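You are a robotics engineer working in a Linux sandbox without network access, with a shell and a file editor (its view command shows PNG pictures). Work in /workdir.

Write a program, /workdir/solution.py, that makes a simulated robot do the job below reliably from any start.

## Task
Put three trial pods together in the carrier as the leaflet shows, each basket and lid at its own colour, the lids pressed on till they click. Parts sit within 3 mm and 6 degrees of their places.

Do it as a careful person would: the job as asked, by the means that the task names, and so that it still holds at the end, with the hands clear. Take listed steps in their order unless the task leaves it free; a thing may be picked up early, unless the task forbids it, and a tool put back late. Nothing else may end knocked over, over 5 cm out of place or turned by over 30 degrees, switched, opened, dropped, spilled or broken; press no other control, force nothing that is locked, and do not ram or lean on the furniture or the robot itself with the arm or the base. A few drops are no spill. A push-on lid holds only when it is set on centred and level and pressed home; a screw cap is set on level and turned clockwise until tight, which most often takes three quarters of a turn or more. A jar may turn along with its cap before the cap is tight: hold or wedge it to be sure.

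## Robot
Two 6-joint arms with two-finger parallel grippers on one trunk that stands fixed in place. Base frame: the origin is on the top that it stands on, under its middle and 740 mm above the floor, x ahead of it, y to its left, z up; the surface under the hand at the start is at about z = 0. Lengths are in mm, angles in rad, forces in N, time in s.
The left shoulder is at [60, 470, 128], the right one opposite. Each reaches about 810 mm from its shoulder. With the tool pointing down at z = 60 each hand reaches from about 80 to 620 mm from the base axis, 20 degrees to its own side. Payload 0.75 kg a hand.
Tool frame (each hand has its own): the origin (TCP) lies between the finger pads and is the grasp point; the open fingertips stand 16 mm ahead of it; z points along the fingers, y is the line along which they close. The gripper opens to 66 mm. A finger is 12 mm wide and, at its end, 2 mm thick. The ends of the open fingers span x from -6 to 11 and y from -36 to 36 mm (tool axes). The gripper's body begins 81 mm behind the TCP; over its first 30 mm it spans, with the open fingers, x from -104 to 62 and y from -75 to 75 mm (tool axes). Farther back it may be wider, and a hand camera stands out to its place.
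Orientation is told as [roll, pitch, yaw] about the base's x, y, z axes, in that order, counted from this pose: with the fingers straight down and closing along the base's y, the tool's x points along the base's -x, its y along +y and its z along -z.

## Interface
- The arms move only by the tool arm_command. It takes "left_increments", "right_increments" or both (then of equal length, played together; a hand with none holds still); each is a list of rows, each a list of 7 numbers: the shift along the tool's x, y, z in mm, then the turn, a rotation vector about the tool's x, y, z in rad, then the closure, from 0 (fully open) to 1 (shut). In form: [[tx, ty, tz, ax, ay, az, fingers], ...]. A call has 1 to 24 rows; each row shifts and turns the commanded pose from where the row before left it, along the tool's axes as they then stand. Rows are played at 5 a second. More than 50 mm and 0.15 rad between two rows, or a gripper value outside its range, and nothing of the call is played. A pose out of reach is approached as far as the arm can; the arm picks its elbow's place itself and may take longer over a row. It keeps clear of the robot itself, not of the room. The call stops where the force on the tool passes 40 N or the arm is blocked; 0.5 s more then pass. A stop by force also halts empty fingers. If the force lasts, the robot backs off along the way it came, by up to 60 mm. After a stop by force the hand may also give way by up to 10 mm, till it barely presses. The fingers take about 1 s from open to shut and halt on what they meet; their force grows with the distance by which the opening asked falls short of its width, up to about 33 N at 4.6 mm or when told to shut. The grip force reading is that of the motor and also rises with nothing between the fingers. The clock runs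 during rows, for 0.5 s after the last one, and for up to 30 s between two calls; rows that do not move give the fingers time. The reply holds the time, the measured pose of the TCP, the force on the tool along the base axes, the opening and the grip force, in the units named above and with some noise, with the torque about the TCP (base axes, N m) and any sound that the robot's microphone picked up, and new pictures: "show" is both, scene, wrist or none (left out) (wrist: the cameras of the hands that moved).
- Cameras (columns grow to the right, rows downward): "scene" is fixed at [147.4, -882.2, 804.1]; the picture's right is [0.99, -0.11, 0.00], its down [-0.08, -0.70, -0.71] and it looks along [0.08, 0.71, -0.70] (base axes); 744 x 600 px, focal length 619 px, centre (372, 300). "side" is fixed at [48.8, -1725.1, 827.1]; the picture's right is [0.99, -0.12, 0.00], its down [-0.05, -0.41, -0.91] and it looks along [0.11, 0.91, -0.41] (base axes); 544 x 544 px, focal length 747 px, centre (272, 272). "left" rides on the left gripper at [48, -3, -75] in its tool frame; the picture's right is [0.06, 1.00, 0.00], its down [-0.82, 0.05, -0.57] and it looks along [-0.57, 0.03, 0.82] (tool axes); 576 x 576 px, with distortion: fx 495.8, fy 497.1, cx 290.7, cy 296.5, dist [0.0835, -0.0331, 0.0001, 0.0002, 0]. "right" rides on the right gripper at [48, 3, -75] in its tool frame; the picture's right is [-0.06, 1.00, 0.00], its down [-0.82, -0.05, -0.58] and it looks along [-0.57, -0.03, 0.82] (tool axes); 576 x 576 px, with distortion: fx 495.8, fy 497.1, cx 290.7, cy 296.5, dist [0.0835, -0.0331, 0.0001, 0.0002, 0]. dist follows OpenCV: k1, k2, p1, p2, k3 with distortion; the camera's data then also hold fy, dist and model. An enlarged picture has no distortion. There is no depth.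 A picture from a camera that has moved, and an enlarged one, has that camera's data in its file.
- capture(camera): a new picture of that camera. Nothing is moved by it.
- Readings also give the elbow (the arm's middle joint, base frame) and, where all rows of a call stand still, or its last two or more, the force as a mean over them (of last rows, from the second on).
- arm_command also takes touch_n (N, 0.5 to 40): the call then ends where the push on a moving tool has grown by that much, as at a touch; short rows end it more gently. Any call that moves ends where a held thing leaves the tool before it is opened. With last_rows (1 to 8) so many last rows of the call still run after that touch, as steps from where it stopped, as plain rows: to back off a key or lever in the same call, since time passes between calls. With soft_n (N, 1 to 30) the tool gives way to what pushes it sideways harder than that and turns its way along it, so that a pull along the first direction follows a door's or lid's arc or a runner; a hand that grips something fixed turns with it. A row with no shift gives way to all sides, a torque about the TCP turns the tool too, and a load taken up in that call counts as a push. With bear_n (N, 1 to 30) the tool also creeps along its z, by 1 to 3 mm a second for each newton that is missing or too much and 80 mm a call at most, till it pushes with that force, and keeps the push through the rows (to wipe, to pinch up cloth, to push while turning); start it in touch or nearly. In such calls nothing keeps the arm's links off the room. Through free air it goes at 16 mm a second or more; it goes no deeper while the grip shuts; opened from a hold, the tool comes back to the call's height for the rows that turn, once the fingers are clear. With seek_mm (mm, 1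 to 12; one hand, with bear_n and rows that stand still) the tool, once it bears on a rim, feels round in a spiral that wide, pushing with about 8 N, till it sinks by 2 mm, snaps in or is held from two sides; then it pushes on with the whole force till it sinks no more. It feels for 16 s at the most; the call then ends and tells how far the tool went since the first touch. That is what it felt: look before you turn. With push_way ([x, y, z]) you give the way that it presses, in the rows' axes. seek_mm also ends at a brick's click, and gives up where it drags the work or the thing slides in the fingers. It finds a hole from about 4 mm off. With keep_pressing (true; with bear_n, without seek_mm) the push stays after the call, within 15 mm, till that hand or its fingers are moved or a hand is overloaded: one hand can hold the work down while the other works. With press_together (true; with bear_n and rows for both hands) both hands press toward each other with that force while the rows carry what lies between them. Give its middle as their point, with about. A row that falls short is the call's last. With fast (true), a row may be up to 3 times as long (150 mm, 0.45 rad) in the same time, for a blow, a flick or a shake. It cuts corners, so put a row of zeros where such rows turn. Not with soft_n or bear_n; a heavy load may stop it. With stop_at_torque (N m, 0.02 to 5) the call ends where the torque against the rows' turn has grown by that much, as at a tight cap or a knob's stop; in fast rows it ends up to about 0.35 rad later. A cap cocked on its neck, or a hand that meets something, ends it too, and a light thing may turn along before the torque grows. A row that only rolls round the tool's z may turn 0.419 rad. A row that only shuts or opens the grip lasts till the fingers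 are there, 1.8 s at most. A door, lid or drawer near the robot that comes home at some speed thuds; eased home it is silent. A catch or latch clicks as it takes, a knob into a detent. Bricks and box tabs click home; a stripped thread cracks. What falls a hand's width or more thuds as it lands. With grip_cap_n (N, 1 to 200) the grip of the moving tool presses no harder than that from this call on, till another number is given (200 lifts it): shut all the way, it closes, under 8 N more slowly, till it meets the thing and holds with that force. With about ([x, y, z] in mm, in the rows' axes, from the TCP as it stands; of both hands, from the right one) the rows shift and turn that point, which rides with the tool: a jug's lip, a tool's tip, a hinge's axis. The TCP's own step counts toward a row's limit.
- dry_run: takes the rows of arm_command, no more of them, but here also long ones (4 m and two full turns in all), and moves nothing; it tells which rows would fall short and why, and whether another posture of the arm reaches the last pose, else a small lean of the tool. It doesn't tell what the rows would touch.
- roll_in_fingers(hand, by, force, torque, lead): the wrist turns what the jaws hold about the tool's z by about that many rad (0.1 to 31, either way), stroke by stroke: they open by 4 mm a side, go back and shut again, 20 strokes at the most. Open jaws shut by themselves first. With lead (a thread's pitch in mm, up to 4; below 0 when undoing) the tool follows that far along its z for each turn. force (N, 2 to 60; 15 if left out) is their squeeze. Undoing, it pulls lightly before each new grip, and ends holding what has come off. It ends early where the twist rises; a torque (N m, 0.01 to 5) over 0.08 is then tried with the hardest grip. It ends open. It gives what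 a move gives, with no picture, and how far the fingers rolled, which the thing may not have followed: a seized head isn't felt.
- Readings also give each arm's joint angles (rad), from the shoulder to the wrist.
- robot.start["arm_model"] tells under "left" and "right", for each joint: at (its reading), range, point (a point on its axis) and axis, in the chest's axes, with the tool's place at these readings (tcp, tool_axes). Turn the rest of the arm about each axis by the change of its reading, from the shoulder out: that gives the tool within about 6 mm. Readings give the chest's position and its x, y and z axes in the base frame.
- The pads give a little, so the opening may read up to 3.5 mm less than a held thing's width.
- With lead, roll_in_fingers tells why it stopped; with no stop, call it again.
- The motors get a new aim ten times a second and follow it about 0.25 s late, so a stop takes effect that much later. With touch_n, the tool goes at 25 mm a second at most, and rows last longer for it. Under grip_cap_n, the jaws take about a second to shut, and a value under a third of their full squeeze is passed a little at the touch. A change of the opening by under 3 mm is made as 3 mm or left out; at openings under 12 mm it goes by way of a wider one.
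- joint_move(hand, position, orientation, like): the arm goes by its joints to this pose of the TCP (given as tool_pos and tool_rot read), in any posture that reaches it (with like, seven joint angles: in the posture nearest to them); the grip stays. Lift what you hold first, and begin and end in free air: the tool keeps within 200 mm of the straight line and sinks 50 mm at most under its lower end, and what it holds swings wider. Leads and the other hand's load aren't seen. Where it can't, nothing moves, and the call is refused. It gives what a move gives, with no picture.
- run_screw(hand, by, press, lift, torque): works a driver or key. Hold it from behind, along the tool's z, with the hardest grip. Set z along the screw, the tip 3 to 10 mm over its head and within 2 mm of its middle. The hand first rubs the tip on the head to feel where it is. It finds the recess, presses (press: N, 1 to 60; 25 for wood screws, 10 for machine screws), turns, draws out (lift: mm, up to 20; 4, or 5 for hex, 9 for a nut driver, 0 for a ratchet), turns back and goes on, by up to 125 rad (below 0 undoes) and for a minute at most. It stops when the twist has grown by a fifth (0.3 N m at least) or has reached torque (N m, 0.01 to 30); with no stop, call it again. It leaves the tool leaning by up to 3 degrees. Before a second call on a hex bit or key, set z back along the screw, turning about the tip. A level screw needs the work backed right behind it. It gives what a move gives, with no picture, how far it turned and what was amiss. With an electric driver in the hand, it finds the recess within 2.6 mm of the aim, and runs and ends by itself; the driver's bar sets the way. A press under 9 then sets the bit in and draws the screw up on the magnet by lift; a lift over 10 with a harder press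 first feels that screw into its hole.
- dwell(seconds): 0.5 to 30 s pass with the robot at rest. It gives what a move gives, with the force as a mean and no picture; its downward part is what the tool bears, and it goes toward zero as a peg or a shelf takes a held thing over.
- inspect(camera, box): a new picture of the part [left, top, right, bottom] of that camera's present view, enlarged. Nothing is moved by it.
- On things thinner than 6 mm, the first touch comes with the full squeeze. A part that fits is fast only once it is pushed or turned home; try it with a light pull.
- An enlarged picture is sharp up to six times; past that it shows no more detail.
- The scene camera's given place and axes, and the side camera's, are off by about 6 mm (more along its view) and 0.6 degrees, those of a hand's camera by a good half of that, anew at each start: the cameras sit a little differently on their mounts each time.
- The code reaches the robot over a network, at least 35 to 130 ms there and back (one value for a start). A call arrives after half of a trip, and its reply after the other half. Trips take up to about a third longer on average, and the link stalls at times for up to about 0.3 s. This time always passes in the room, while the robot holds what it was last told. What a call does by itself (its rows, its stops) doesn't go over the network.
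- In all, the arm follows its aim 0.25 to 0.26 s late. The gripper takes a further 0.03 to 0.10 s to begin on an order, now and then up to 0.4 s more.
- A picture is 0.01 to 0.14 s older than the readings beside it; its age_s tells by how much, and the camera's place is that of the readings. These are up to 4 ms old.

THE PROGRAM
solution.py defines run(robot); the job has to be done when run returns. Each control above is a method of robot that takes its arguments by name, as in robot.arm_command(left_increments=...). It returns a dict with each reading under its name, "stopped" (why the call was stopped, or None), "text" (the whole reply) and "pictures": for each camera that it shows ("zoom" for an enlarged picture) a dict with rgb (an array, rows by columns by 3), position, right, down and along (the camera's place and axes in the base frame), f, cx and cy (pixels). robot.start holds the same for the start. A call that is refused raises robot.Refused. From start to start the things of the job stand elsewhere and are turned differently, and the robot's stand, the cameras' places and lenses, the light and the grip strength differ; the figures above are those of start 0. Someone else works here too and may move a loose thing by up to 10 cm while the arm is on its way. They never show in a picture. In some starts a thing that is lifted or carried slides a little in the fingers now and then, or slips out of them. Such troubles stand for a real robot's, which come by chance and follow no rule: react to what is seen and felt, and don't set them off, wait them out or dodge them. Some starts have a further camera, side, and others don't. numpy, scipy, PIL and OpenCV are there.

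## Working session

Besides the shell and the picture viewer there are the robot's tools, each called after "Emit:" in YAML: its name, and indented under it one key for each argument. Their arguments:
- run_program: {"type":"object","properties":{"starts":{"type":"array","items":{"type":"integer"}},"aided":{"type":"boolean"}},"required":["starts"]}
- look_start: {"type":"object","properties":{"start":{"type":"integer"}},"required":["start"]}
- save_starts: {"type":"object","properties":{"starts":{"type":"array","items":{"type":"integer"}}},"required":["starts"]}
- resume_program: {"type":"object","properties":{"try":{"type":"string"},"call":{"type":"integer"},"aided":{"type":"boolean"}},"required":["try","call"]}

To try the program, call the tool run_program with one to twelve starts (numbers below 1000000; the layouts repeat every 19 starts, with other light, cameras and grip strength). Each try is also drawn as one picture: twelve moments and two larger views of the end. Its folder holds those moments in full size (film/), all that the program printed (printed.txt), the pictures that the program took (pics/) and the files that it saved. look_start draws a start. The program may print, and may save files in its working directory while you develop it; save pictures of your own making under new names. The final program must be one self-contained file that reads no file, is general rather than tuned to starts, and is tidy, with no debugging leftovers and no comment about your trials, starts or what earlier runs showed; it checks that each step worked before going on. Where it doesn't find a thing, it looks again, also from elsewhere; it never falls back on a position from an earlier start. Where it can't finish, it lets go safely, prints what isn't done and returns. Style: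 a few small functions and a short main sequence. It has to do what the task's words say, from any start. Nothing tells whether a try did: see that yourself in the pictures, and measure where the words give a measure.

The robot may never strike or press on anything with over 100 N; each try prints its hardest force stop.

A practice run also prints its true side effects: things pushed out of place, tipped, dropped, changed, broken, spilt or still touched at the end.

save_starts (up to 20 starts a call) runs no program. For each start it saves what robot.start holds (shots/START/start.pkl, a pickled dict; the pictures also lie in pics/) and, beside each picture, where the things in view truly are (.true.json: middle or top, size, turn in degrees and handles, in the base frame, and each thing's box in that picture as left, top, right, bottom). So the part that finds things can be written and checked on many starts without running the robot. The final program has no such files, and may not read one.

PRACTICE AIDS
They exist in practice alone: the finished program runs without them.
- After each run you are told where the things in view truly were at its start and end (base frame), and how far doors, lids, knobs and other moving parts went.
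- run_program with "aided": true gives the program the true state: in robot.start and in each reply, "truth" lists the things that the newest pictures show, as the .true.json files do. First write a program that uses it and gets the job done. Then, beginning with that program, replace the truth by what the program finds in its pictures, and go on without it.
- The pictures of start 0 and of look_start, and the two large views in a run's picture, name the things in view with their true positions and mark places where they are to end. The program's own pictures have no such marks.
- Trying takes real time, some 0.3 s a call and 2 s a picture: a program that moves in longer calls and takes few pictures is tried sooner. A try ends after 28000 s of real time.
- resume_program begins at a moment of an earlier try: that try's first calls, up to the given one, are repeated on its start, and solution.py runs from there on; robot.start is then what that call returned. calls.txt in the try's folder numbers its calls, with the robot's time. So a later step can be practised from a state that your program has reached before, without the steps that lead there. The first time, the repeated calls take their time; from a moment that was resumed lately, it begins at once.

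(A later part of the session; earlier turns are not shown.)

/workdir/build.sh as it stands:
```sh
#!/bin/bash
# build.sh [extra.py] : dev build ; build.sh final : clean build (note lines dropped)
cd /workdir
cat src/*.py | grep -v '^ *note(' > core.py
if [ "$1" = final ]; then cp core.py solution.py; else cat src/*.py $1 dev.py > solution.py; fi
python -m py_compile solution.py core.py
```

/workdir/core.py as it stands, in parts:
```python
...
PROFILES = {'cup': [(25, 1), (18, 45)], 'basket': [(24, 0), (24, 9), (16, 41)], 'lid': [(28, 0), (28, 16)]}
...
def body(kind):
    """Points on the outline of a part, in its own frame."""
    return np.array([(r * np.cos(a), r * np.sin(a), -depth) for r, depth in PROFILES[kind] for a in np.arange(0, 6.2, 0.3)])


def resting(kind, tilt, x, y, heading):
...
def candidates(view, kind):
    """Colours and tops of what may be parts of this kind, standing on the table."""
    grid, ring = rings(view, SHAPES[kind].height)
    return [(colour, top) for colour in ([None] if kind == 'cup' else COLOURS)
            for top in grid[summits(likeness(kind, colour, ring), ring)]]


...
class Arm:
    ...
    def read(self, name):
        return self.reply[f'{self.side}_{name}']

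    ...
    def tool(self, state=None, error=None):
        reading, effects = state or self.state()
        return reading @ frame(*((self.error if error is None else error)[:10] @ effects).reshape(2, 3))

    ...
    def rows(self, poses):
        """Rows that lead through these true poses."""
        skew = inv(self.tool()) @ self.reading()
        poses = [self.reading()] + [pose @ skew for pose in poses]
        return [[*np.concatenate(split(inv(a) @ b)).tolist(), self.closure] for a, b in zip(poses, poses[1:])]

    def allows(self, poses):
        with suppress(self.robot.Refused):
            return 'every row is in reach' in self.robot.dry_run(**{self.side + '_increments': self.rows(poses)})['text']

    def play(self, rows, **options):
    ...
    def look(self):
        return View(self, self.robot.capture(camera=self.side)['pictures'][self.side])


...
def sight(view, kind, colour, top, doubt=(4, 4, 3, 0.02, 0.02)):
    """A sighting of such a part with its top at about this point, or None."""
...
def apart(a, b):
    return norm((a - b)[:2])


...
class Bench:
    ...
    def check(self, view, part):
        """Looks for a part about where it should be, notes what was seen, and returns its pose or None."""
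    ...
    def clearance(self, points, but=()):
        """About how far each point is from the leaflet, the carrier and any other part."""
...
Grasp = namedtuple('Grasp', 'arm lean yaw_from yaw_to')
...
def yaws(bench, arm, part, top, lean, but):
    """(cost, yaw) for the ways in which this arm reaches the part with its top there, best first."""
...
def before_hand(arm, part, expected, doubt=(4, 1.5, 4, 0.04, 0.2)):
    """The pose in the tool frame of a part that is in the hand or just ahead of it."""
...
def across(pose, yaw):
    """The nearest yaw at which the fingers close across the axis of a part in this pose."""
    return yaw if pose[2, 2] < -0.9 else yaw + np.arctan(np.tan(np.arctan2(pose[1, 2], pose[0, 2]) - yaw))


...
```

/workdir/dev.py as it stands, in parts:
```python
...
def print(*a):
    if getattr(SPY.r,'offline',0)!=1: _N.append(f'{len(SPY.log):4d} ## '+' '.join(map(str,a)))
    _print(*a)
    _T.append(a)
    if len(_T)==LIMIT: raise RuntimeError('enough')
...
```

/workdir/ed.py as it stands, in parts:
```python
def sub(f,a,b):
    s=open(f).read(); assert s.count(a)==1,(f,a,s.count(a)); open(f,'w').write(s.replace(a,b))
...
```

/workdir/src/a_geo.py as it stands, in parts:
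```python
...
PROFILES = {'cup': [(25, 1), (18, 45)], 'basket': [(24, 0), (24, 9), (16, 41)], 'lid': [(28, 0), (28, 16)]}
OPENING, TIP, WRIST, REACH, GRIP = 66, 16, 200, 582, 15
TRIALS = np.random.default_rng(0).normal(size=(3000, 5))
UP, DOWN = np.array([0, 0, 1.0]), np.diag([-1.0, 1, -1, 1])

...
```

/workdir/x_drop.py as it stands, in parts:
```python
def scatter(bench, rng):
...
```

```bash
cd /workdir && sed -n 420,1007p solution.py
```

```text
            self.reply = self.robot.arm_command(**{self.side + '_increments': rows}, show='none', **options)
        except self.robot.Refused as refusal:
            raise Trouble(f'the {self.side} arm refuses: {refusal}')
        if any(sound in str(self.reply.get('heard')) for sound in ('snap', 'click')):
            self.clicks.append(self.tool()[:3, 3])

    def step(self, poses):
        self.play(self.rows(poses) + [[0] * 6 + [self.closure]] * 3)
        if self.reply['stopped']:
            raise Trouble(f"the {self.side} arm stopped: {self.reply['stopped']}")

    def move(self, goal):
        """Goes straight to the goal, making up for the arm's sag on the way."""
        for _ in range(12):
            poses = between(self.tool(), goal)
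            self.step(poses[:6])
            if len(poses) <= 6 and norm(self.tool()[:3, 3] - goal[:3, 3]) < 12:
                return
        raise Trouble(f'the {self.side} arm does not get to {goal[:3, 3].round()}')

    def approach(self, goal, way=UP, within=0.7):
        """Comes to the goal from the given side, advancing only while on line; returns how far short it ends.

        The joints stick, so the steps get shorter toward the end and errors are undone bit by bit.
        It ends early at a touch: where the push grows beyond the friction felt on the way.
        """
        friction, expected = np.clip(way @ self.read('ft_force'), 2, 12), -np.inf
        for tries in range(30):
            pose, push = self.tool(), way @ self.read('ft_force')
            left = (pose - goal)[:3, 3] @ way
            aside = (pose - goal)[:3, 3] - left * way
            on_line = norm(aside) < within * (1 + tries / 15) + 0.1 * max(left, 0)
            if left < expected:
                friction = max(friction, push)
            if left < 0.7 and on_line or push > friction + 3.5:
                break
            advance = max(0.55 * left, min(left, 3), 0) if on_line else 0
            turn = split(inv(pose) @ goal)[1]
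            self.step(between(pose, frame(-advance * way - 0.7 * aside) @ pose @ frame(turn=0.7 * turn), 12))
            expected = left - 0.85 * advance if advance > 2 else -np.inf
        return left

    def grip(self, opening):
        self.closure = 1 - opening / OPENING
        self.play([[0] * 6 + [self.closure]] * 3, grip_cap_n=GRIP)

    def holds(self):
        return self.closure == 1 and self.read('gripper_width') > 30 and self.read('gripper_force') > 4

    def look(self):
        return View(self, self.robot.capture(camera=self.side)['pictures'][self.side])


# ---------------------------------------------------------------- the bench

Sighting = namedtuple('Sighting', 'arm state pose kind level quality')


def located(sighting, error=None):
    """Where the line of sight to a part's top meets its level, the part's pose, and its distance from the camera."""
    camera = sighting.arm.camera(sighting.state, error)
    pose = camera @ sighting.pose
    ray = (pose - camera)[:3, 3]
    return camera[:3, 3] + ray * (sighting.level - camera[2, 3]) / ray[2], pose, norm(ray)


def sight(view, kind, colour, top, doubt=(4, 4, 3, 0.02, 0.02)):
    """A sighting of such a part with its top at about this point, or None."""
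    pose, quality = measure(view, kind, colour, inv(view.pose()) @ frame(top), doubt)
    sighting = Sighting(view.arm, view.state, pose, kind, top[2], quality)
    _, pose, distance = located(sighting)
    if quality > (0.45 if kind == 'socket' else 0.65) and abs(pose[2, 3] - top[2]) < 2 * doubt[2] + 0.015 * distance:
        return sighting


def discover(view, doubt=(4, 4, 5, 0.02, 0.02)):
    """The colour and a sighting of each part that the view shows standing on the table."""
    found = ((colour, sight(view, kind, colour, top, doubt)) for kind in SHAPES for colour, top in candidates(view, kind))
    return [(colour, sighting) for colour, sighting in found if sighting]


def apart(a, b):
    return norm((a - b)[:2])


class Part:
    """A part or a socket, with the sightings of it since it was last moved."""

    def __init__(self, kind, colour):
        self.kind, self.colour, self.shape = kind, colour, SHAPES[kind]
        self.place, self.sightings, self.off_centre = None, [], np.zeros(3)

    def __str__(self):
        return f'{self.colour or "empty"} {self.kind}'

    def top(self, arm=None):
        """The middle of its top, going by the closest look, and by one of this arm's if there is any."""
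        if not self.sightings:
            return self.place
        return located(min(self.sightings, key=lambda s: (s.arm is not arm, norm(s.pose[:3, 3]))))[0]

    def seat(self, part, arm=None):
        """Where that part's top belongs when it sits on this one."""
        return np.array([*(self.top(arm) - self.off_centre)[:2], part.shape.seat])


class Bench:
    """All that is known of the things on the table."""

    def __init__(self, robot):
        self.arms = [Arm(robot, side) for side in ('right', 'left')]
        self.parts, self.groups, self.leaflet, self.missed = [], [], None, np.zeros(3)
        self.pods = {colour: [] for colour in COLOURS}

    def calibrate(self):
        """Finds the arms' errors that make all sightings of a thing agree, upright and at its level."""
        groups = [group for group in self.groups if group]

        def misfit(x):
            errors, out = dict(zip(self.arms, x.reshape(2, -1))), [np.zeros((0, 5))]
            for group in groups:
                tops, poses, ranges = map(np.array, zip(*(located(s, errors[s.arm]) for s in group)))
                noise = (0.15 + 0.0012 * ranges) * (2.5 if group[0].kind == 'socket' else 1)
                scatter = tops - np.average(tops, 0, noise ** -2)
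                out.append(np.c_[scatter[:, :2], (poses[:, 2, 3] - tops[:, 2]) / 3, poses[:, :2, 2] * 20] / noise[:, None])
            return np.concatenate(out).ravel()

        x = np.concatenate([arm.error for arm in self.arms])
        for scale in (2,) if x.any() else (30, 10, 4, 2, 2):
            x = fit(misfit, np.tile(Arm.DOUBT, 2), scale, x, rounds=1)
        for arm, error in zip(self.arms, x.reshape(2, -1)):
            arm.error = error

    def gather(self, found, gap=8):
        """Takes like sightings within the gap for one part; of unlike ones that overlap, the better counts."""
        for colour, sighting in sorted(found, key=lambda f: ((f[0], f[1].kind) == ('brown', 'basket'), -f[1].quality)):
            top = located(sighting)[0]
            near = [part for part in self.parts if apart(part.top(), top) < 45]
            if not near:
                near = [Part(sighting.kind, colour)]
                self.parts += near
                self.moved(near[0], top)
            if (near[0].kind, near[0].colour) == (sighting.kind, colour) and norm(near[0].top() - top) < gap:
                near[0].sightings.append(sighting)

    def learn(self, views):
        """Makes a first map from views of the whole table, which also tell each arm's errors."""
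        found = [find for view in views for find in discover(view, (4, 4, 12, 0.02, 0.02))]
        for gap in (45, 8):
            self.parts, self.groups = [], []
            self.gather(found, gap)
            self.calibrate()
        self.find_leaflet(views)

    def loose(self, kind, colour):
        """The known parts that would serve for this place in a pod, from right to left."""
        built = sum(self.pods.values(), [])
        return sorted((part for part in self.parts if part.kind == kind and part.colour in (colour, None)
                       and part not in built), key=lambda part: part.top()[1])

    def lose(self, part, arm, how):
        """Forgets a part that this arm has missed, and returns the trouble to be raised."""
        self.parts.remove(part)
        self.missed = arm.tool()[:3, 3]
        return Trouble(f'the {part} {how}')

    def clicked(self, lid):
        return any(apart(place, lid.top()) < 40 for arm in self.arms for place in arm.clicks)

    def moved(self, part, top):
        part.place, part.sightings = top, []
        self.groups.append(part.sightings)

    def check(self, view, part):
        """Looks for a part about where it should be, notes what was seen, and returns its pose or None."""
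        top = part.top(view.arm)
        sighting = sight(view, part.kind, part.colour, top) or sight(view, part.kind, part.colour, top, (6, 6, 7, 0.2, 0.2))
        if sighting is None:
            return None
        place, pose, _ = located(sighting)
        if abs(pose[2, 3] - top[2]) > 4 and part.kind != 'socket' or norm(pose[:2, 2]) > 0.1:
            self.moved(part, pose[:3, 3])
        else:
            if apart(place, top) > 4:
                self.moved(part, place)
            part.sightings.append(sighting)
            self.calibrate()
        return pose

    def find_leaflet(self, views, step=5):
        """Finds the middle of the leaflet's front edge: it hides the table, which shows on three sides of it."""
        grid = level_grid((500, 0), 600, step, 0)
        maps = [view.from_above(grid) for view in views]
        table, seen = (np.max([m[name] for m in maps], 0) for name in ('table', 'seen'))
        best, (x, y) = 1.5, step * np.mgrid[-55:56, -55:56]
        for yaw in np.arange(-0.6, 0.6, 0.02):
            deep, aside = x * np.cos(yaw) + y * np.sin(yaw), abs(y * np.cos(yaw) - x * np.sin(yaw))
            zones = ((seen - 3 * table, (deep > 0) & (deep < 100) & (aside < 210)),
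                     (table, (deep > -20) & (deep <= 0) & (aside < 210)),
                     (table, (deep > 0) & (deep < 60) & (aside >= 210) & (aside < 240)))
            score = sum(cv2.filter2D(sign, -1, zone / zone.sum()) for sign, zone in zones) * (grid[..., 0] > 250)
            if score.max() > best:
                best, self.leaflet = score.max(), frame(grid.reshape(-1, 3)[score.argmax()], (0, 0, yaw))

    def clearance(self, points, but=()):
        """About how far each point is from the leaflet, the carrier and any other part."""
        gaps = [np.full(points.shape[:-1], 100)]
        if self.leaflet is not None:
            deep, aside, z = np.moveaxis(carry(inv(self.leaflet), points), -1, 0)
            gaps.append(np.maximum.reduce([abs(aside) - 210, 0.45 * z - 0.89 * deep, z - 265]))
        for part in self.parts:
            x, y, z = np.moveaxis(points - part.top(), -1, 0)
            if part.kind == 'socket':
                gaps.append(np.maximum.reduce([abs(x + 12) - 65, abs(y) - 55, points[..., 2] - 8]))
            if part not in but:
                gaps.append(np.maximum(np.hypot(x, y) - part.shape.radius, z))
        return np.min(gaps, 0)

    def toppled(self, view, part, near=None):
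        """The part's pose if the view shows it on its side or upside down, near this point or anywhere; else None."""
        spots = patches(view, skins(part.kind, part.colour)[0]) if near is None else [near]
        found = [silhouette(view, part.kind, part.colour, spot, self.clearance)
                 for spot in spots if self.clearance(spot * (1, 1, 0)) > 0]
        quality, pose = max(found, key=lambda f: f[0], default=(0, None))
        return pose if quality > 0.5 else None

# ---------------------------------------------------------------- planning and travel

SURVEY = [(swing, 200, 260, -0.35) for swing in (0.1, 0.6, 1.1, 1.55)] + \
         [(swing, 400, 280, 0.0) for swing in (1.4, 1.05, 0.7, 0.35, 0.0)]
PARK = (0.0, 250, 260, 0.0)
LEANS = (0.0, 0.2, 0.35, 0.5, 0.65, -0.25, -0.5)
HEADROOM = 100
Grasp = namedtuple('Grasp', 'arm lean yaw_from yaw_to')


def grip_pose(part, top, yaw, lean):
    """The tool's pose when it holds the part with its top at that point."""
    return pointing(top - part.shape.grip * UP, yaw, lean) @ frame((0, 0, part.shape.bite - TIP))


def aloft(part, top, yaw, lean):
    """The tool's pose straight above, at which the part hangs clear of all else."""
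    return grip_pose(part, np.array([*top[:2], HEADROOM + part.shape.height]), yaw, lean)


def travel(bench, arm, goal):
    """Rises above the parts and goes to the goal, by a bend toward the shoulder if the leaflet is in the way."""
    if arm.tool()[2, 3] < HEADROOM + TIP - 10:
        arm.move(raised(arm.tool(), HEADROOM + TIP + 10 - arm.tool()[2, 3]))
    start, routes = arm.tool(), []
    middle = start @ frame(*(0.5 * x for x in split(inv(start) @ goal)))
    radius = middle[:3, 3] - (*arm.shoulder[:2], middle[2, 3])
    for bend in (0, 50, 100, 150):
        via = frame(-bend * radius / norm(radius)) @ middle
        points = np.vstack([carry(pose, HULL) for pose in between(start, via) + between(via, goal)])
        routes.append((min(bench.clearance(points, bench.parts).min(), 25) - 0.03 * bend, [via, goal] if bend else [goal]))
    for pose in max(routes, key=lambda route: route[0])[1]:
        arm.move(pose)


def make_way(bench, arm=None):
    """Parks all arms but this one."""
    for other in bench.arms:
        if other is not arm and norm(other.tool()[:3, 3] - other.around(*PARK)[:3, 3]) > 30:
            travel(bench, other, other.around(*PARK))


def yaws(bench, arm, part, top, lean, but):
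    """(cost, yaw) for the ways in which this arm reaches the part with its top there, best first."""
    ways = []
    for turn in np.linspace(-1.5, 1.5, 11):
        yaw = arm.outward(top) + turn
        if arm.reaches(aloft(part, top, yaw, lean)):
            gap = bench.clearance(carry(grip_pose(part, top, yaw, lean), HULL), but).min()
            ways.append((abs(turn) * (1 + 4 * abs(lean)) + 0.03 * max(20 - gap, 0) ** 2, yaw))
    return sorted(ways)


def plan(bench, part, target):
    """The handiest grasp with which one arm can bring the part's top to the target, or None."""
    ends, options = (part.top(), target), []
    but = [other for other in bench.parts if min(apart(other.top(), end) for end in ends) < 20]
    for arm, lean in product(bench.arms, LEANS):
        here, there = (yaws(bench, arm, part, end, lean, but) for end in ends)
        options += [(3 * abs(lean) + a[0] + b[0], Grasp(arm, lean, a[1], b[1])) for a, b in product(here[:5], there[:3])]

    @lru_cache(None)
    def allowed(arm, end, yaw, lean):
        make_way(bench, arm)
        return arm.allows([pose(part, ends[end], yaw, lean) for pose in (aloft, grip_pose)])

    for _, grasp in sorted(options, key=lambda option: option[0]):
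        if allowed(grasp.arm, 0, grasp.yaw_from, grasp.lean) and allowed(grasp.arm, 1, grasp.yaw_to, grasp.lean):
            return grasp


def free_spot(bench, part, arms):
    """Where the part's top will be on a clear place of the table that these arms reach well."""
    spots = level_grid((280, 0), 180, 20, 0).reshape(-1, 3)
    costs = np.max([norm(spots - arm.shoulder, axis=1) for arm in arms], 0) + 2 * np.maximum(180 - spots[:, 0], 0)
    costs += 10 * np.maximum(75 - bench.clearance(spots, [part]), 0)
    return spots[costs.argmin()] + part.shape.height * UP


# ---------------------------------------------------------------- looking

def survey(bench):
    """Looks over the whole table with both hands."""
    views = []
    for arm in bench.arms:
        make_way(bench, arm)
        for station in SURVEY:
            arm.move(arm.around(*station))
            views.append(arm.look())
        arm.find_mount(views[-len(SURVEY):])
    bench.learn(views)


def examine(bench, arm, part, yaw, lean, back=70):
    """A close look at the part from that far behind its grip: its pose, or None if it is not there."""
    arm.move(behind(grip_pose(part, part.top(arm), yaw, lean), back))
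    pose = bench.check(arm.look(), part)
    return pose


def before_hand(arm, part, expected, doubt=(4, 1.5, 4, 0.04, 0.2)):
    """The pose in the tool frame of a part that is in the hand or just ahead of it."""
    view = arm.look()
    camera = inv(arm.tool()) @ view.pose()
    squeeze = part.shape.squeeze * arm.holds()
    pose, quality = max((measure(view, part.kind, part.colour, inv(camera) @ expected, spread, squeeze)
                         for spread in ((1.5, 1, 1.5, 0.02, 0.03), doubt)), key=lambda found: found[1])
    if quality < 0.35 or arm.closure and not arm.holds():
        raise Trouble(f'the {part} is not seen at the {arm.side} hand')
    return camera @ pose


# ---------------------------------------------------------------- handling

def seize(arm, part, goal):
    """Slides the open fingers round the part and shuts them."""
    if arm.approach(goal, -goal[:3, 2], 1.2) > 2.5:
        raise Trouble(f'the fingers do not get round the {part}')
    arm.grip(0)
    arm.taken_at = arm.tool()
    if not arm.holds() or arm.read('gripper_width') > 2 * part.shape.radius + 2.5:
        raise Trouble(f'the {part} is not between the fingers')


def take(bench, part, grasp):
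    arm, lean, yaw, _ = grasp
    travel(bench, arm, aloft(part, part.top(arm), yaw, lean))
    for back in (70, 30):
        if examine(bench, arm, part, yaw, lean, back) is None:
            raise bench.lose(part, arm, 'is not where it was')
    seize(arm, part, grip_pose(part, part.top(arm), yaw, lean))
    arm.move(aloft(part, part.top(arm), yaw, lean))


def lower(bench, part, grasp, target):
    """Lines the held part up over what it goes on and lowers it till it rests; if it catches, starts again."""
    arm, lean, _, yaw = grasp
    held = inv(grip_pose(part, np.zeros(3), 0, lean))
    below = max([0] + [other.top()[2] for other in bench.parts if other is not part and apart(other.top(), target) < 20])

    def goal(level):
        return frame((*target[:2], level), (0, 0, yaw)) @ inv(held)

    for attempt in range(3):
        if attempt:
            arm.move(aloft(part, target, yaw, lean))
        for foot, within in ((below + 8, 1.2), (min(below, SHAPES['cup'].seat) + 2, 0.6)):
            held = before_hand(arm, part, held)
            arm.approach(goal(foot + part.shape.height), within=within)
        if arm.approach(goal(target[2] + (part.shape.release if below else 0)), within=2) < 4.5:
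            break
    arm.step([raised(arm.tool(), 0.5 * max(arm.read('ft_force')[2], 0))])


def put(bench, part, grasp, target):
    """Sets the held part down with its top at the target; one that slips out on the way down may have landed there."""
    arm, lean, _, yaw = grasp
    travel(bench, arm, aloft(part, target, yaw, lean))
    try:
        lower(bench, part, grasp, target)
    except Trouble:
        if arm.holds():
            raise
    arm.grip(OPENING)
    bench.moved(part, target)
    arm.move(raised(arm.tool(), 35))


def confirm(bench, part, grasp, target):
    """Checks by a close look that the part stands level with its top at the target; returns how far off that is."""
    pose = examine(bench, grasp.arm, part, grasp.yaw_to, grasp.lean)
    if pose is None:
        raise bench.lose(part, grasp.arm, 'is not where it was put')
    off = part.top(grasp.arm) - target
    if norm(off) > 3.5 or norm(pose[:2, 2]) > 0.05:
        raise Trouble(f'the {part} does not sit right')
    return off


def let_go(bench):
    """Opens the hands; what one still holds is first put back where it was taken."""
    for arm in bench.arms:
        with suppress(Trouble):
            if arm.holds() and norm((arm.tool() - arm.taken_at)[:3, 3]) > 5:
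                travel(bench, arm, raised(arm.taken_at, HEADROOM))
                arm.approach(arm.taken_at, within=2)
        if arm.closure:
            arm.grip(OPENING)


def press(bench, lid, grasp):
    """Presses on the lid's middle with the fingertips, harder and harder, till it clicks."""
    arm, lean, _, yaw = grasp
    arm.grip(24)
    goal = pointing(lid.top(arm) + 2 * UP, yaw, lean) @ frame((5 * np.sign(lean), 0, -TIP))
    arm.approach(goal, within=1)
    way = arm.tool()[:3, :3].T @ pointing((0, 0, 0), arm.outward(lid.top(arm)), -0.3)[:3, 2]
    for force in (10, 17, 23, 29):
        if not bench.clicked(lid):
            arm.play([[0] * 6 + [arm.closure]] * 15, bear_n=force, push_way=way.tolist())
    arm.move(raised(goal, 35))
    arm.grip(OPENING)
    if not bench.clicked(lid):
        raise Trouble(f'the {lid} does not click')


# ---------------------------------------------------------------- parts that have fallen over

def fallen_top(part, pose):
    """Where the top of a standing part would be that is gripped at the same spot as this fallen one."""
    if pose[2, 2] < -0.9:
        return pose[:3, 3] + (part.shape.grip + part.shape.bite + 2.5) * UP
    return carry(pose, (0, 0, -0.45 * part.shape.height)) + part.shape.grip * UP


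def across(pose, yaw):
    """The nearest yaw at which the fingers close across the axis of a part in this pose."""
    return yaw if pose[2, 2] < -0.9 else yaw + np.arctan(np.tan(np.arctan2(pose[1, 2], pose[0, 2]) - yaw))


def reach_for(bench, part, pose):
    """The handiest (arm, yaw, lean) to pick up a fallen part so that its top stays free for the other hand."""
    top, options = fallen_top(part, pose), []
    for arm, lean in product(bench.arms, LEANS):
        options += [(cost + 3 * abs(lean), arm, across(pose, yaw), lean) for cost, yaw in yaws(bench, arm, part, top, lean, [])
                    if abs(across(pose, yaw) - yaw) < 0.16 and pointing(top, yaw, lean)[:3, 2] @ pose[:3, 2] > -0.3]
    for _, arm, yaw, lean in sorted(options, key=lambda option: option[0]):
        make_way(bench, arm)
        if arm.allows([aloft(part, top, yaw, lean), grip_pose(part, top, yaw, lean)]):
            return arm, yaw, lean


def pick_up(bench, part, pose):
    """Picks up a fallen part once a close look confirms its pose; returns the arm and its pose in the hand, or None."""
    for _ in range(3):
        way = pose is not None and reach_for(bench, part, pose)
        if not way:
            break
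        (arm, yaw, lean), axis, top = way, pose[:3, 2], fallen_top(part, pose)
        travel(bench, arm, aloft(part, top, yaw, lean))
        arm.move(behind(grip_pose(part, top, yaw, lean), 95))
        view = arm.look()
        bench.gather(discover(view))
        pose = bench.toppled(view, part, top)
        if pose is not None and pose[:3, 2] @ axis > 0.97:
            seize(arm, part, grip_pose(part, fallen_top(part, pose), across(pose, yaw), lean))
            arm.move(aloft(part, top, yaw, lean))
            return arm, inv(arm.taken_at) @ pose


def hand_over(part, giver, taker, held):
    """Turns the top of the held part to the other hand, which takes it just as it would from the table."""
    side, grip = np.sign(taker.shoulder[1]), grip_pose(part, np.zeros(3), 0, 0)
    offer = pointing((280, -60 * side, 200), side * np.pi / 2, np.arcsin(held[2, 2]))
    giver.move(max(offer, offer @ frame(turn=np.pi * UP), key=lambda pose: side * (pose @ held)[1, 2]))
    goal = frame((giver.tool() @ held)[:3, 3], (-side * np.pi / 2, 0, 0)) @ grip
    for back in (90, 60, 30):
        taker.move(behind(goal, back))
        goal = taker.tool() @ before_hand(taker, part, inv(taker.tool()) @ goal @ inv(grip), (6, 6, 6, 0.15, 0.15)) @ grip
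    seize(taker, part, goal)


def stand_up(bench, part, giver, held):
    """Passes a fallen part from the hand that has picked it up to the other one, which stands it on a clear place."""
    print(f'The {part} has fallen over; standing it up')
    taker, = set(bench.arms) - {giver}
    spot = free_spot(bench, part, [taker])
    grasp = Grasp(taker, 0, 0, taker.outward(spot))
    travel(bench, giver, giver.around(*PARK))
    try:
        hand_over(part, giver, taker, held)
    finally:
        taker.taken_at = grip_pose(part, spot, grasp.yaw_to, 0)
        empty = giver if taker.holds() else taker
        empty.grip(OPENING)
        empty.move(behind(empty.tool(), 50))
        make_way(bench)
    put(bench, part, grasp, spot)
    bench.parts.append(part)


# ---------------------------------------------------------------- the job

def find(bench, kind, colour):
    """The loose parts of this kind and colour; looks for any that is missing, first where one was last missed."""
    wanted = sum(len(pod) < 2 for pod in bench.pods.values()) if kind == 'cup' else 1
    stations = [(arm, arm.around(*station)) for arm, station in product(bench.arms, SURVEY)]
    for arm, pose in sorted(stations, key=lambda s: apart(carry(s[1], (-60, 0, 250)), bench.missed)):
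        if len(bench.loose(kind, colour)) >= wanted:
            break
        make_way(bench, arm)
        travel(bench, arm, pose)
        view, missing = arm.look(), Part(kind, None if kind == 'cup' else colour)
        bench.gather(discover(view))
        if len(bench.loose(kind, colour)) < wanted and kind != 'socket':
            if picked := pick_up(bench, missing, bench.toppled(view, missing)):
                stand_up(bench, missing, *picked)
    if not bench.loose(kind, colour):
        raise Lost(f'no {kind} is to be found for the {colour} pod')
    return bench.loose(kind, colour)


def choose(bench, parts, base):
    """One of the parts and a grasp that brings it to the base; if no one arm reaches both, it is first moved closer."""
    for part in parts:
        if grasp := plan(bench, part, base.seat(part)):
            return part, grasp
    for part in parts:
        spot = free_spot(bench, part, bench.arms)
        if grasp := plan(bench, part, spot):
            take(bench, part, grasp)
            put(bench, part, grasp, spot)
            if grasp := plan(bench, part, base.seat(part)):
                return part, grasp
    raise Lost(f'the {parts[0]} is out of reach')


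def add(bench, kind, colour):
    """Adds the next part to the pod of this colour, with an arm that has first seen the pod from close by."""
    pod = bench.pods[colour]
    if not pod:
        pod += find(bench, 'socket', colour)[:1]
    base = pod[-1]
    part, grasp = choose(bench, find(bench, kind, colour), base)
    arm, lean, _, yaw = grasp
    if not any(s.arm is arm and norm(s.pose[:3, 3]) < 220 for s in base.sightings):
        travel(bench, arm, aloft(part, base.top(arm), yaw, lean))
        examine(bench, arm, base, yaw, lean, 90 if base.kind == 'socket' else 70)
    take(bench, part, grasp)
    put(bench, part, grasp, base.seat(part, arm))
    off = confirm(bench, part, grasp, base.seat(part, arm))
    if kind == 'basket':
        part.off_centre = off
    if kind == 'lid' and not bench.clicked(part):
        press(bench, part, grasp)
        confirm(bench, part, grasp, base.seat(part, arm))
    pod.append(part)


def persist(bench, step, *arguments):
    """Tries a step till it has worked or cannot work; tells whether it has."""
    for _ in range(8):
        try:
            step(bench, *arguments)
            return True
        except Trouble as trouble:
            print(f'Trouble: {trouble}')
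            let_go(bench)
        except Lost as reason:
            print(f'Giving up: {reason}')
            break
    return False


def run(robot):
    bench = Bench(robot)
    colours = COLOURS if persist(bench, survey) else []
    for kind in ('cup', 'basket', 'lid'):
        colours = [colour for colour in colours if persist(bench, add, kind, colour)]
    persist(bench, make_way)
    for colour in COLOURS:
        print(f'The {colour} pod is done.' if colour in colours else f'The {colour} pod is NOT done.')
```

```bash
cd /workdir && cat ed.py && awk 'length>120{print FILENAME": "FNR": "length}' src/*.py && grep -n "note(" src/*.py | wc -l && grep -n -B3 -A3 "pose = bench.check" src/e_task.py && tail -5 src/d_world.py | cat -A | tail -4 && head -3 src/e_task.py && ls start0/pics runs | tail -50
```

```text
def sub(f,a,b):
    s=open(f).read(); assert s.count(a)==1,(f,a,s.count(a)); open(f,'w').write(s.replace(a,b))
def cut(f,a,b,new):
    s=open(f).read(); i=s.index(a); j=s.index(b,i+1) if b else len(s); open(f,'w').write(s[:i]+new+s[j:])
src/a_geo.py: 93: 124
src/c_arm.py: 70: 121
src/d_world.py: 25: 122
src/d_world.py: 72: 123
src/d_world.py: 124: 124
src/d_world.py: 172: 216
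src/e_task.py: 31: 123
src/e_task.py: 60: 121
src/e_task.py: 69: 260
src/e_task.py: 93: 133
src/e_task.py: 100: 171
src/e_task.py: 111: 145
src/e_task.py: 144: 121
src/e_task.py: 208: 132
src/e_task.py: 233: 127
src/e_task.py: 269: 122
14
96-def examine(bench, arm, part, yaw, lean, back=70):
97-    """A close look at the part from that far behind its grip: its pose, or None if it is not there."""
98-    arm.move(behind(grip_pose(part, part.top(arm), yaw, lean), back))
99:    pose = bench.check(arm.look(), part)
100-    note('  look', part, back, pose is not None and (part.top(arm), pose[2, 3].round(1), np.degrees(pose[:2, 2]), part.sightings and round(part.sightings[-1].quality, 2)))
101-    return pose
102-
        quality, pose = max(found, key=lambda f: f[0], default=(0, None))$
        note('  toppled', part, len(found), round(quality, 2), found and (carry(pose, (0, 0, -part.shape.height / 2)), round(np.degrees(np.arccos(pose[2, 2]))), round(np.degrees(np.arctan2(pose[1, 2], pose[0, 2])))))$
        return pose if quality > 0.5 else None$
$
# ---------------------------------------------------------------- planning and travel

SURVEY = [(swing, 200, 260, -0.35) for swing in (0.1, 0.6, 1.1, 1.55)] + \
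022_start219
022_start220
022_start221
022_start222
022_start223
022_start225
023_start213
024_start301
024_start302
024_start303
024_start305
025_start401
025_start402
025_start403
025_start404
025_start405
025_start406
025_start407
025_start408
025_start409
025_start410
025_start411
025_start412
026_start213
027_start305
028_start305
029_start301
030_start303
031_start213
031_start401
031_start404
031_start405
031_start406
031_start407
031_start408
031_start409
031_start410
031_start411
031_start413
031_start414

start0/pics:
000_left.json
000_left.png
000_right.json
000_right.png
000_scene.json
000_scene.png
000_side.json
000_side.png
```

View /workdir/start0/pics/000_scene.png

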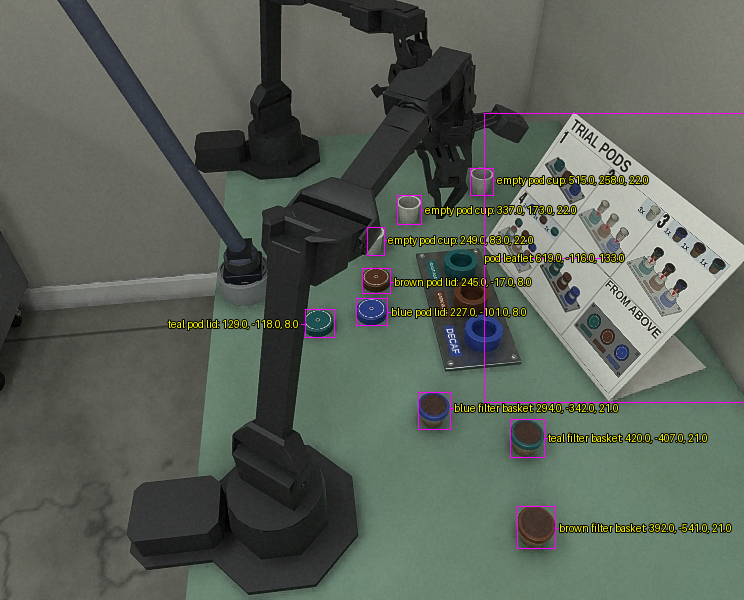

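```bash
cd /workdir && cp -r src old/src_v5b && cp core.py old/core_v5.py && python - <<'EOF'
from ed import sub
sub('src/a_geo.py', """    return np.array([(r * np.cos(a), r * np.sin(a), -depth) for r, depth in PROFILES[kind] for a in np.arange(0, 6.2, 0.3)])
""", """    return np.array([(r * np.cos(a), r * np.sin(a), -depth)
                     for r, depth in PROFILES[kind] for a in np.arange(0, 6.2, 0.3)])
""")
sub('src/c_arm.py', """            return 'every row is in reach' in self.robot.dry_run(**{self.side + '_increments': self.rows(poses)})['text']
""", """            verdict = self.robot.dry_run(**{self.side + '_increments': self.rows(poses)})
            return 'every row is in reach' in verdict['text']
""")
sub('src/d_world.py', """    found = ((colour, sight(view, kind, colour, top, doubt)) for kind in SHAPES for colour, top in candidates(view, kind))
""", """    found = ((colour, sight(view, kind, colour, top, doubt))
             for kind in SHAPES for colour, top in candidates(view, kind))
""")
sub('src/d_world.py', """                out.append(np.c_[scatter[:, :2], (poses[:, 2, 3] - tops[:, 2]) / 3, poses[:, :2, 2] * 20] / noise[:, None])
""", """                heights, tilts = poses[:, 2, 3] - tops[:, 2], poses[:, :2, 2]
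                out.append(np.c_[scatter[:, :2], heights / 3, tilts * 20] / noise[:, None])
""")
sub('src/d_world.py', """        sighting = sight(view, part.kind, part.colour, top) or sight(view, part.kind, part.colour, top, (6, 6, 7, 0.2, 0.2))
""", """        sighting = (sight(view, part.kind, part.colour, top)
                    or sight(view, part.kind, part.colour, top, (6, 6, 7, 0.2, 0.2)))
""")
open('src/d_world.py','a').write('\n')
sub('src/e_task.py', """        routes.append((min(bench.clearance(points, bench.parts).min(), 25) - 0.03 * bend, [via, goal] if bend else [goal]))
""", """        gap = min(bench.clearance(points, bench.parts).min(), 25)
        routes.append((gap - 0.03 * bend, [via, goal] if bend else [goal]))
""")
sub('src/e_task.py', """        options += [(3 * abs(lean) + a[0] + b[0], Grasp(arm, lean, a[1], b[1])) for a, b in product(here[:5], there[:3])]
""", """        options += [(3 * abs(lean) + a[0] + b[0], Grasp(arm, lean, a[1], b[1]))
                    for a, b in product(here[:5], there[:3])]
""")
s=open('src/e_task.py').read()
i=s.index("    pose = bench.check(arm.look(), part)\n"); j=s.index("    return pose\n", i)+len("    return pose\n")
open('src/e_task.py','w').write(s[:i]+"    return bench.check(arm.look(), part)\n"+s[j:])
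sub('src/e_task.py', """    below = max([0] + [other.top()[2] for other in bench.parts if other is not part and apart(other.top(), target) < 20])
""", """    below = max((other.top()[2] for other in bench.parts if other is not part and apart(other.top(), target) < 20),
                default=0)
""")
sub('src/e_task.py', """        options += [(cost + 3 * abs(lean), arm, across(pose, yaw), lean) for cost, yaw in yaws(bench, arm, part, top, lean, [])
""", """        options += [(cost + 3 * abs(lean), arm, across(pose, yaw), lean)
                    for cost, yaw in yaws(bench, arm, part, top, lean, [])
""")
sub('src/e_task.py', """        goal = taker.tool() @ before_hand(taker, part, inv(taker.tool()) @ goal @ inv(grip), (6, 6, 6, 0.15, 0.15)) @ grip
""", """        expected = inv(taker.tool()) @ goal @ inv(grip)
        goal = taker.tool() @ before_hand(taker, part, expected, (6, 6, 6, 0.15, 0.15)) @ grip
""")
EOF
./build.sh final && awk 'length>120{print FNR": "length}' solution.py; diff old/core_v5.py solution.py; python - <<'EOF'
import ast,collections
src=open('/workdir/solution.py').read(); t=ast.parse(src)
loads=collections.Counter()
for n in ast.walk(t):
    if isinstance(n,ast.Name) and isinstance(n.ctx,ast.Load): loads[n.id]+=1
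    if isinstance(n,ast.Attribute) and isinstance(n.ctx,ast.Load): loads[n.attr]+=1
for n in ast.walk(t):
    if isinstance(n,(ast.FunctionDef,ast.ClassDef)) and not loads[n.name]: print('unused def',n.name)
    if isinstance(n,ast.alias) and not loads[(n.asname or n.name)]: print('unused import',n.name)
    if isinstance(n,ast.Attribute) and isinstance(n.ctx,ast.Store) and not loads[n.attr]: print('unused attr',n.attr)
for n in t.body:
    if isinstance(n,ast.Assign):
        for m in ast.walk(n):
            if isinstance(m,ast.Name) and isinstance(m.ctx,ast.Store) and not loads[m.id]: print('unused const',m.id)
for f in ast.walk(t):
    if isinstance(f,ast.FunctionDef):
        L={m.id for m in ast.walk(f) if isinstance(m,ast.Name) and isinstance(m.ctx,ast.Load)}
        S={m.id for m in ast.walk(f) if isinstance(m,ast.Name) and isinstance(m.ctx,ast.Store)}|{a.arg for a in f.args.args}
        if S-L-{'_','self'}: print(f.name,'unused',S-L-{'_','self'})
EOF
grep -n -i "note\|open(\|debug\|truth\|trial\|start [0-9]" solution.py; cat scan.py | head -60
```

```text
93c93,94
<     return np.array([(r * np.cos(a), r * np.sin(a), -depth) for r, depth in PROFILES[kind] for a in np.arange(0, 6.2, 0.3)])
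---
>     return np.array([(r * np.cos(a), r * np.sin(a), -depth)
>                      for r, depth in PROFILES[kind] for a in np.arange(0, 6.2, 0.3)])
416c417,418
<             return 'every row is in reach' in self.robot.dry_run(**{self.side + '_increments': self.rows(poses)})['text']
---
>             verdict = self.robot.dry_run(**{self.side + '_increments': self.rows(poses)})
>             return 'every row is in reach' in verdict['text']
497c499,500
<     found = ((colour, sight(view, kind, colour, top, doubt)) for kind in SHAPES for colour, top in candidates(view, kind))
---
>     found = ((colour, sight(view, kind, colour, top, doubt))
>              for kind in SHAPES for colour, top in candidates(view, kind))
544c547,548
<                 out.append(np.c_[scatter[:, :2], (poses[:, 2, 3] - tops[:, 2]) / 3, poses[:, :2, 2] * 20] / noise[:, None])
---
>                 heights, tilts = poses[:, 2, 3] - tops[:, 2], poses[:, :2, 2]
>                 out.append(np.c_[scatter[:, :2], heights / 3, tilts * 20] / noise[:, None])
596c600,601
<         sighting = sight(view, part.kind, part.colour, top) or sight(view, part.kind, part.colour, top, (6, 6, 7, 0.2, 0.2))
---
>         sighting = (sight(view, part.kind, part.colour, top)
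>                     or sight(view, part.kind, part.colour, top, (6, 6, 7, 0.2, 0.2)))
645a651
> 
676c682,683
<         routes.append((min(bench.clearance(points, bench.parts).min(), 25) - 0.03 * bend, [via, goal] if bend else [goal]))
---
>         gap = min(bench.clearance(points, bench.parts).min(), 25)
>         routes.append((gap - 0.03 * bend, [via, goal] if bend else [goal]))
705c712,713
<         options += [(3 * abs(lean) + a[0] + b[0], Grasp(arm, lean, a[1], b[1])) for a, b in product(here[:5], there[:3])]
---
>         options += [(3 * abs(lean) + a[0] + b[0], Grasp(arm, lean, a[1], b[1]))
>                     for a, b in product(here[:5], there[:3])]
742,743c750
<     pose = bench.check(arm.look(), part)
<     return pose
---
>     return bench.check(arm.look(), part)
784c791,792
<     below = max([0] + [other.top()[2] for other in bench.parts if other is not part and apart(other.top(), target) < 20])
---
>     below = max((other.top()[2] for other in bench.parts if other is not part and apart(other.top(), target) < 20),
>                 default=0)
870c878,879
<         options += [(cost + 3 * abs(lean), arm, across(pose, yaw), lean) for cost, yaw in yaws(bench, arm, part, top, lean, [])
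---
>         options += [(cost + 3 * abs(lean), arm, across(pose, yaw), lean)
>                     for cost, yaw in yaws(bench, arm, part, top, lean, [])
904c913,914
<         goal = taker.tool() @ before_hand(taker, part, inv(taker.tool()) @ goal @ inv(grip), (6, 6, 6, 0.15, 0.15)) @ grip
---
>         expected = inv(taker.tool()) @ goal @ inv(grip)
>         goal = taker.tool() @ before_hand(taker, part, expected, (6, 6, 6, 0.15, 0.15)) @ grip
unused def run
unused def __init__
unused def __init__
unused def __init__
unused def __str__
unused def __init__
32:TRIALS = np.random.default_rng(0).normal(size=(3000, 5))
322:    bins = np.clip(2 * (reach + TRIALS @ slopes(misfit, x, doubt)[1].T) + 0.5, 0, 4 * reach).astype(int)
323:    x = TRIALS[(support[np.arange(len(points)), bins].sum(1) - norm(TRIALS, axis=1) ** 2).argmax()] * doubt
598:        """Looks for a part about where it should be, notes what was seen, and returns its pose or None."""
import sys,re,pickle,numpy as np
np.set_printoptions(precision=1, suppress=True, linewidth=220)
num=lambda s:[float(x) for x in re.findall(r'-?\d+\.\d*',s)]
offs={'cup':[],'basket':[],'lid':[]}; presses=[]
for run in sys.argv[1:]:
    L=open(run+'/notes.txt').read().splitlines(); out=[]; kind=None; nheld=0; last=None
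    for l in L:
        w=l.split()
        if len(w)<2: continue
        if w[1]=='plan':
            kind=w[3]; nheld=0; c=float(re.search(r'cost (\S+)',l)[1])
            if c>4: out.append(l[:170])
        if w[1]=='held':
            v=num(l); nheld+=1
            if max(map(abs,v[:3]))>(3.5 if nheld==1 else 1.2) or max(map(abs,v[3:5]))>2 or v[6]<0.68 or nheld==3: out.append(f'{kind} #{nheld} '+l[:100])
        if w[1]=='approach' and int(w[2])>13: out.append(l)
        if w[1]=='off': offs[kind].append(num(l)[:2])
        if w[1]=='press':
            if 'snap' in l: presses.append(int(w[2]))
        if w[1]=='##' and 'pod is done' not in l: out.append(l[:150])
    D=pickle.load(open(run+'/log.pkl','rb')); F=0; seen={}
    for i,(n,k,r) in enumerate(D['log'],1):
        if not isinstance(r,dict): out.append(f'{i} REFUSED {n} {r[:200]}'); continue
        if r.get('stopped') or r.get('heard') not in (None,'snap'): out.append(f"{i} {r.get('heard')} {r.get('stopped')}")
        if r.get('heard')=='snap' and 'bear_n' not in k: presses.append(0)
        if n=='arm_command' and 'bear_n' not in k:
            f=max(np.linalg.norm(r[s+'_ft_force']) for s in('left','right'))
            if f>14: out.append(f"{i} force {r['left_ft_force']} {r['right_ft_force']}")
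        for t in r.get('truth',[]):
            if t['tilt']>5 and abs(seen.get(t['name'],0)-t['tilt'])>3: out.append(f"{i} tilt {t['name']} {t['centre']} {t['tilt']}"); seen[t['name']]=t['tilt']
    print(run,len(D['log'])); [print('    ',o) for o in out[:25]]
for k,v in offs.items():
    if v: print(k,'off pct',np.percentile(np.linalg.norm(v,axis=1),[50,90,100]))
print('snap at',np.unique(presses,return_counts=True))
```

```bash
cd /workdir && sed -i 's/TRIALS/SCATTER/g' src/*.py && python - <<'EOF'
from ed import sub
sub('src/a_geo.py', """OPENING, TIP, WRIST, REACH, GRIP = 66, 16, 200, 582, 15
SCATTER = np.random.default_rng(0).normal(size=(3000, 5))
""", """# The fingers' full opening, their tips ahead of the TCP, the wrist behind it, the wrist's reach, the grip force (N).
OPENING, TIP, WRIST, REACH, GRIP = 66, 16, 200, 582, 15
# Departures from a guessed pose, in units of its doubt, on which a part's edges vote.
SCATTER = np.random.default_rng(0).normal(size=(3000, 5))
""")
EOF
./build.sh final && awk 'length>120{print FNR": "length}' solution.py; grep -n SCATTER solution.py; cp solution.py old/solution_032.py; md5sum solution.py
```

```text
34:SCATTER = np.random.default_rng(0).normal(size=(3000, 5))
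324:    bins = np.clip(2 * (reach + SCATTER @ slopes(misfit, x, doubt)[1].T) + 0.5, 0, 4 * reach).astype(int)
325:    x = SCATTER[(support[np.arange(len(points)), bins].sum(1) - norm(SCATTER, axis=1) ** 2).argmax()] * doubt
705d5712be5ad00a2a1d894f5999a62b  solution.py
```

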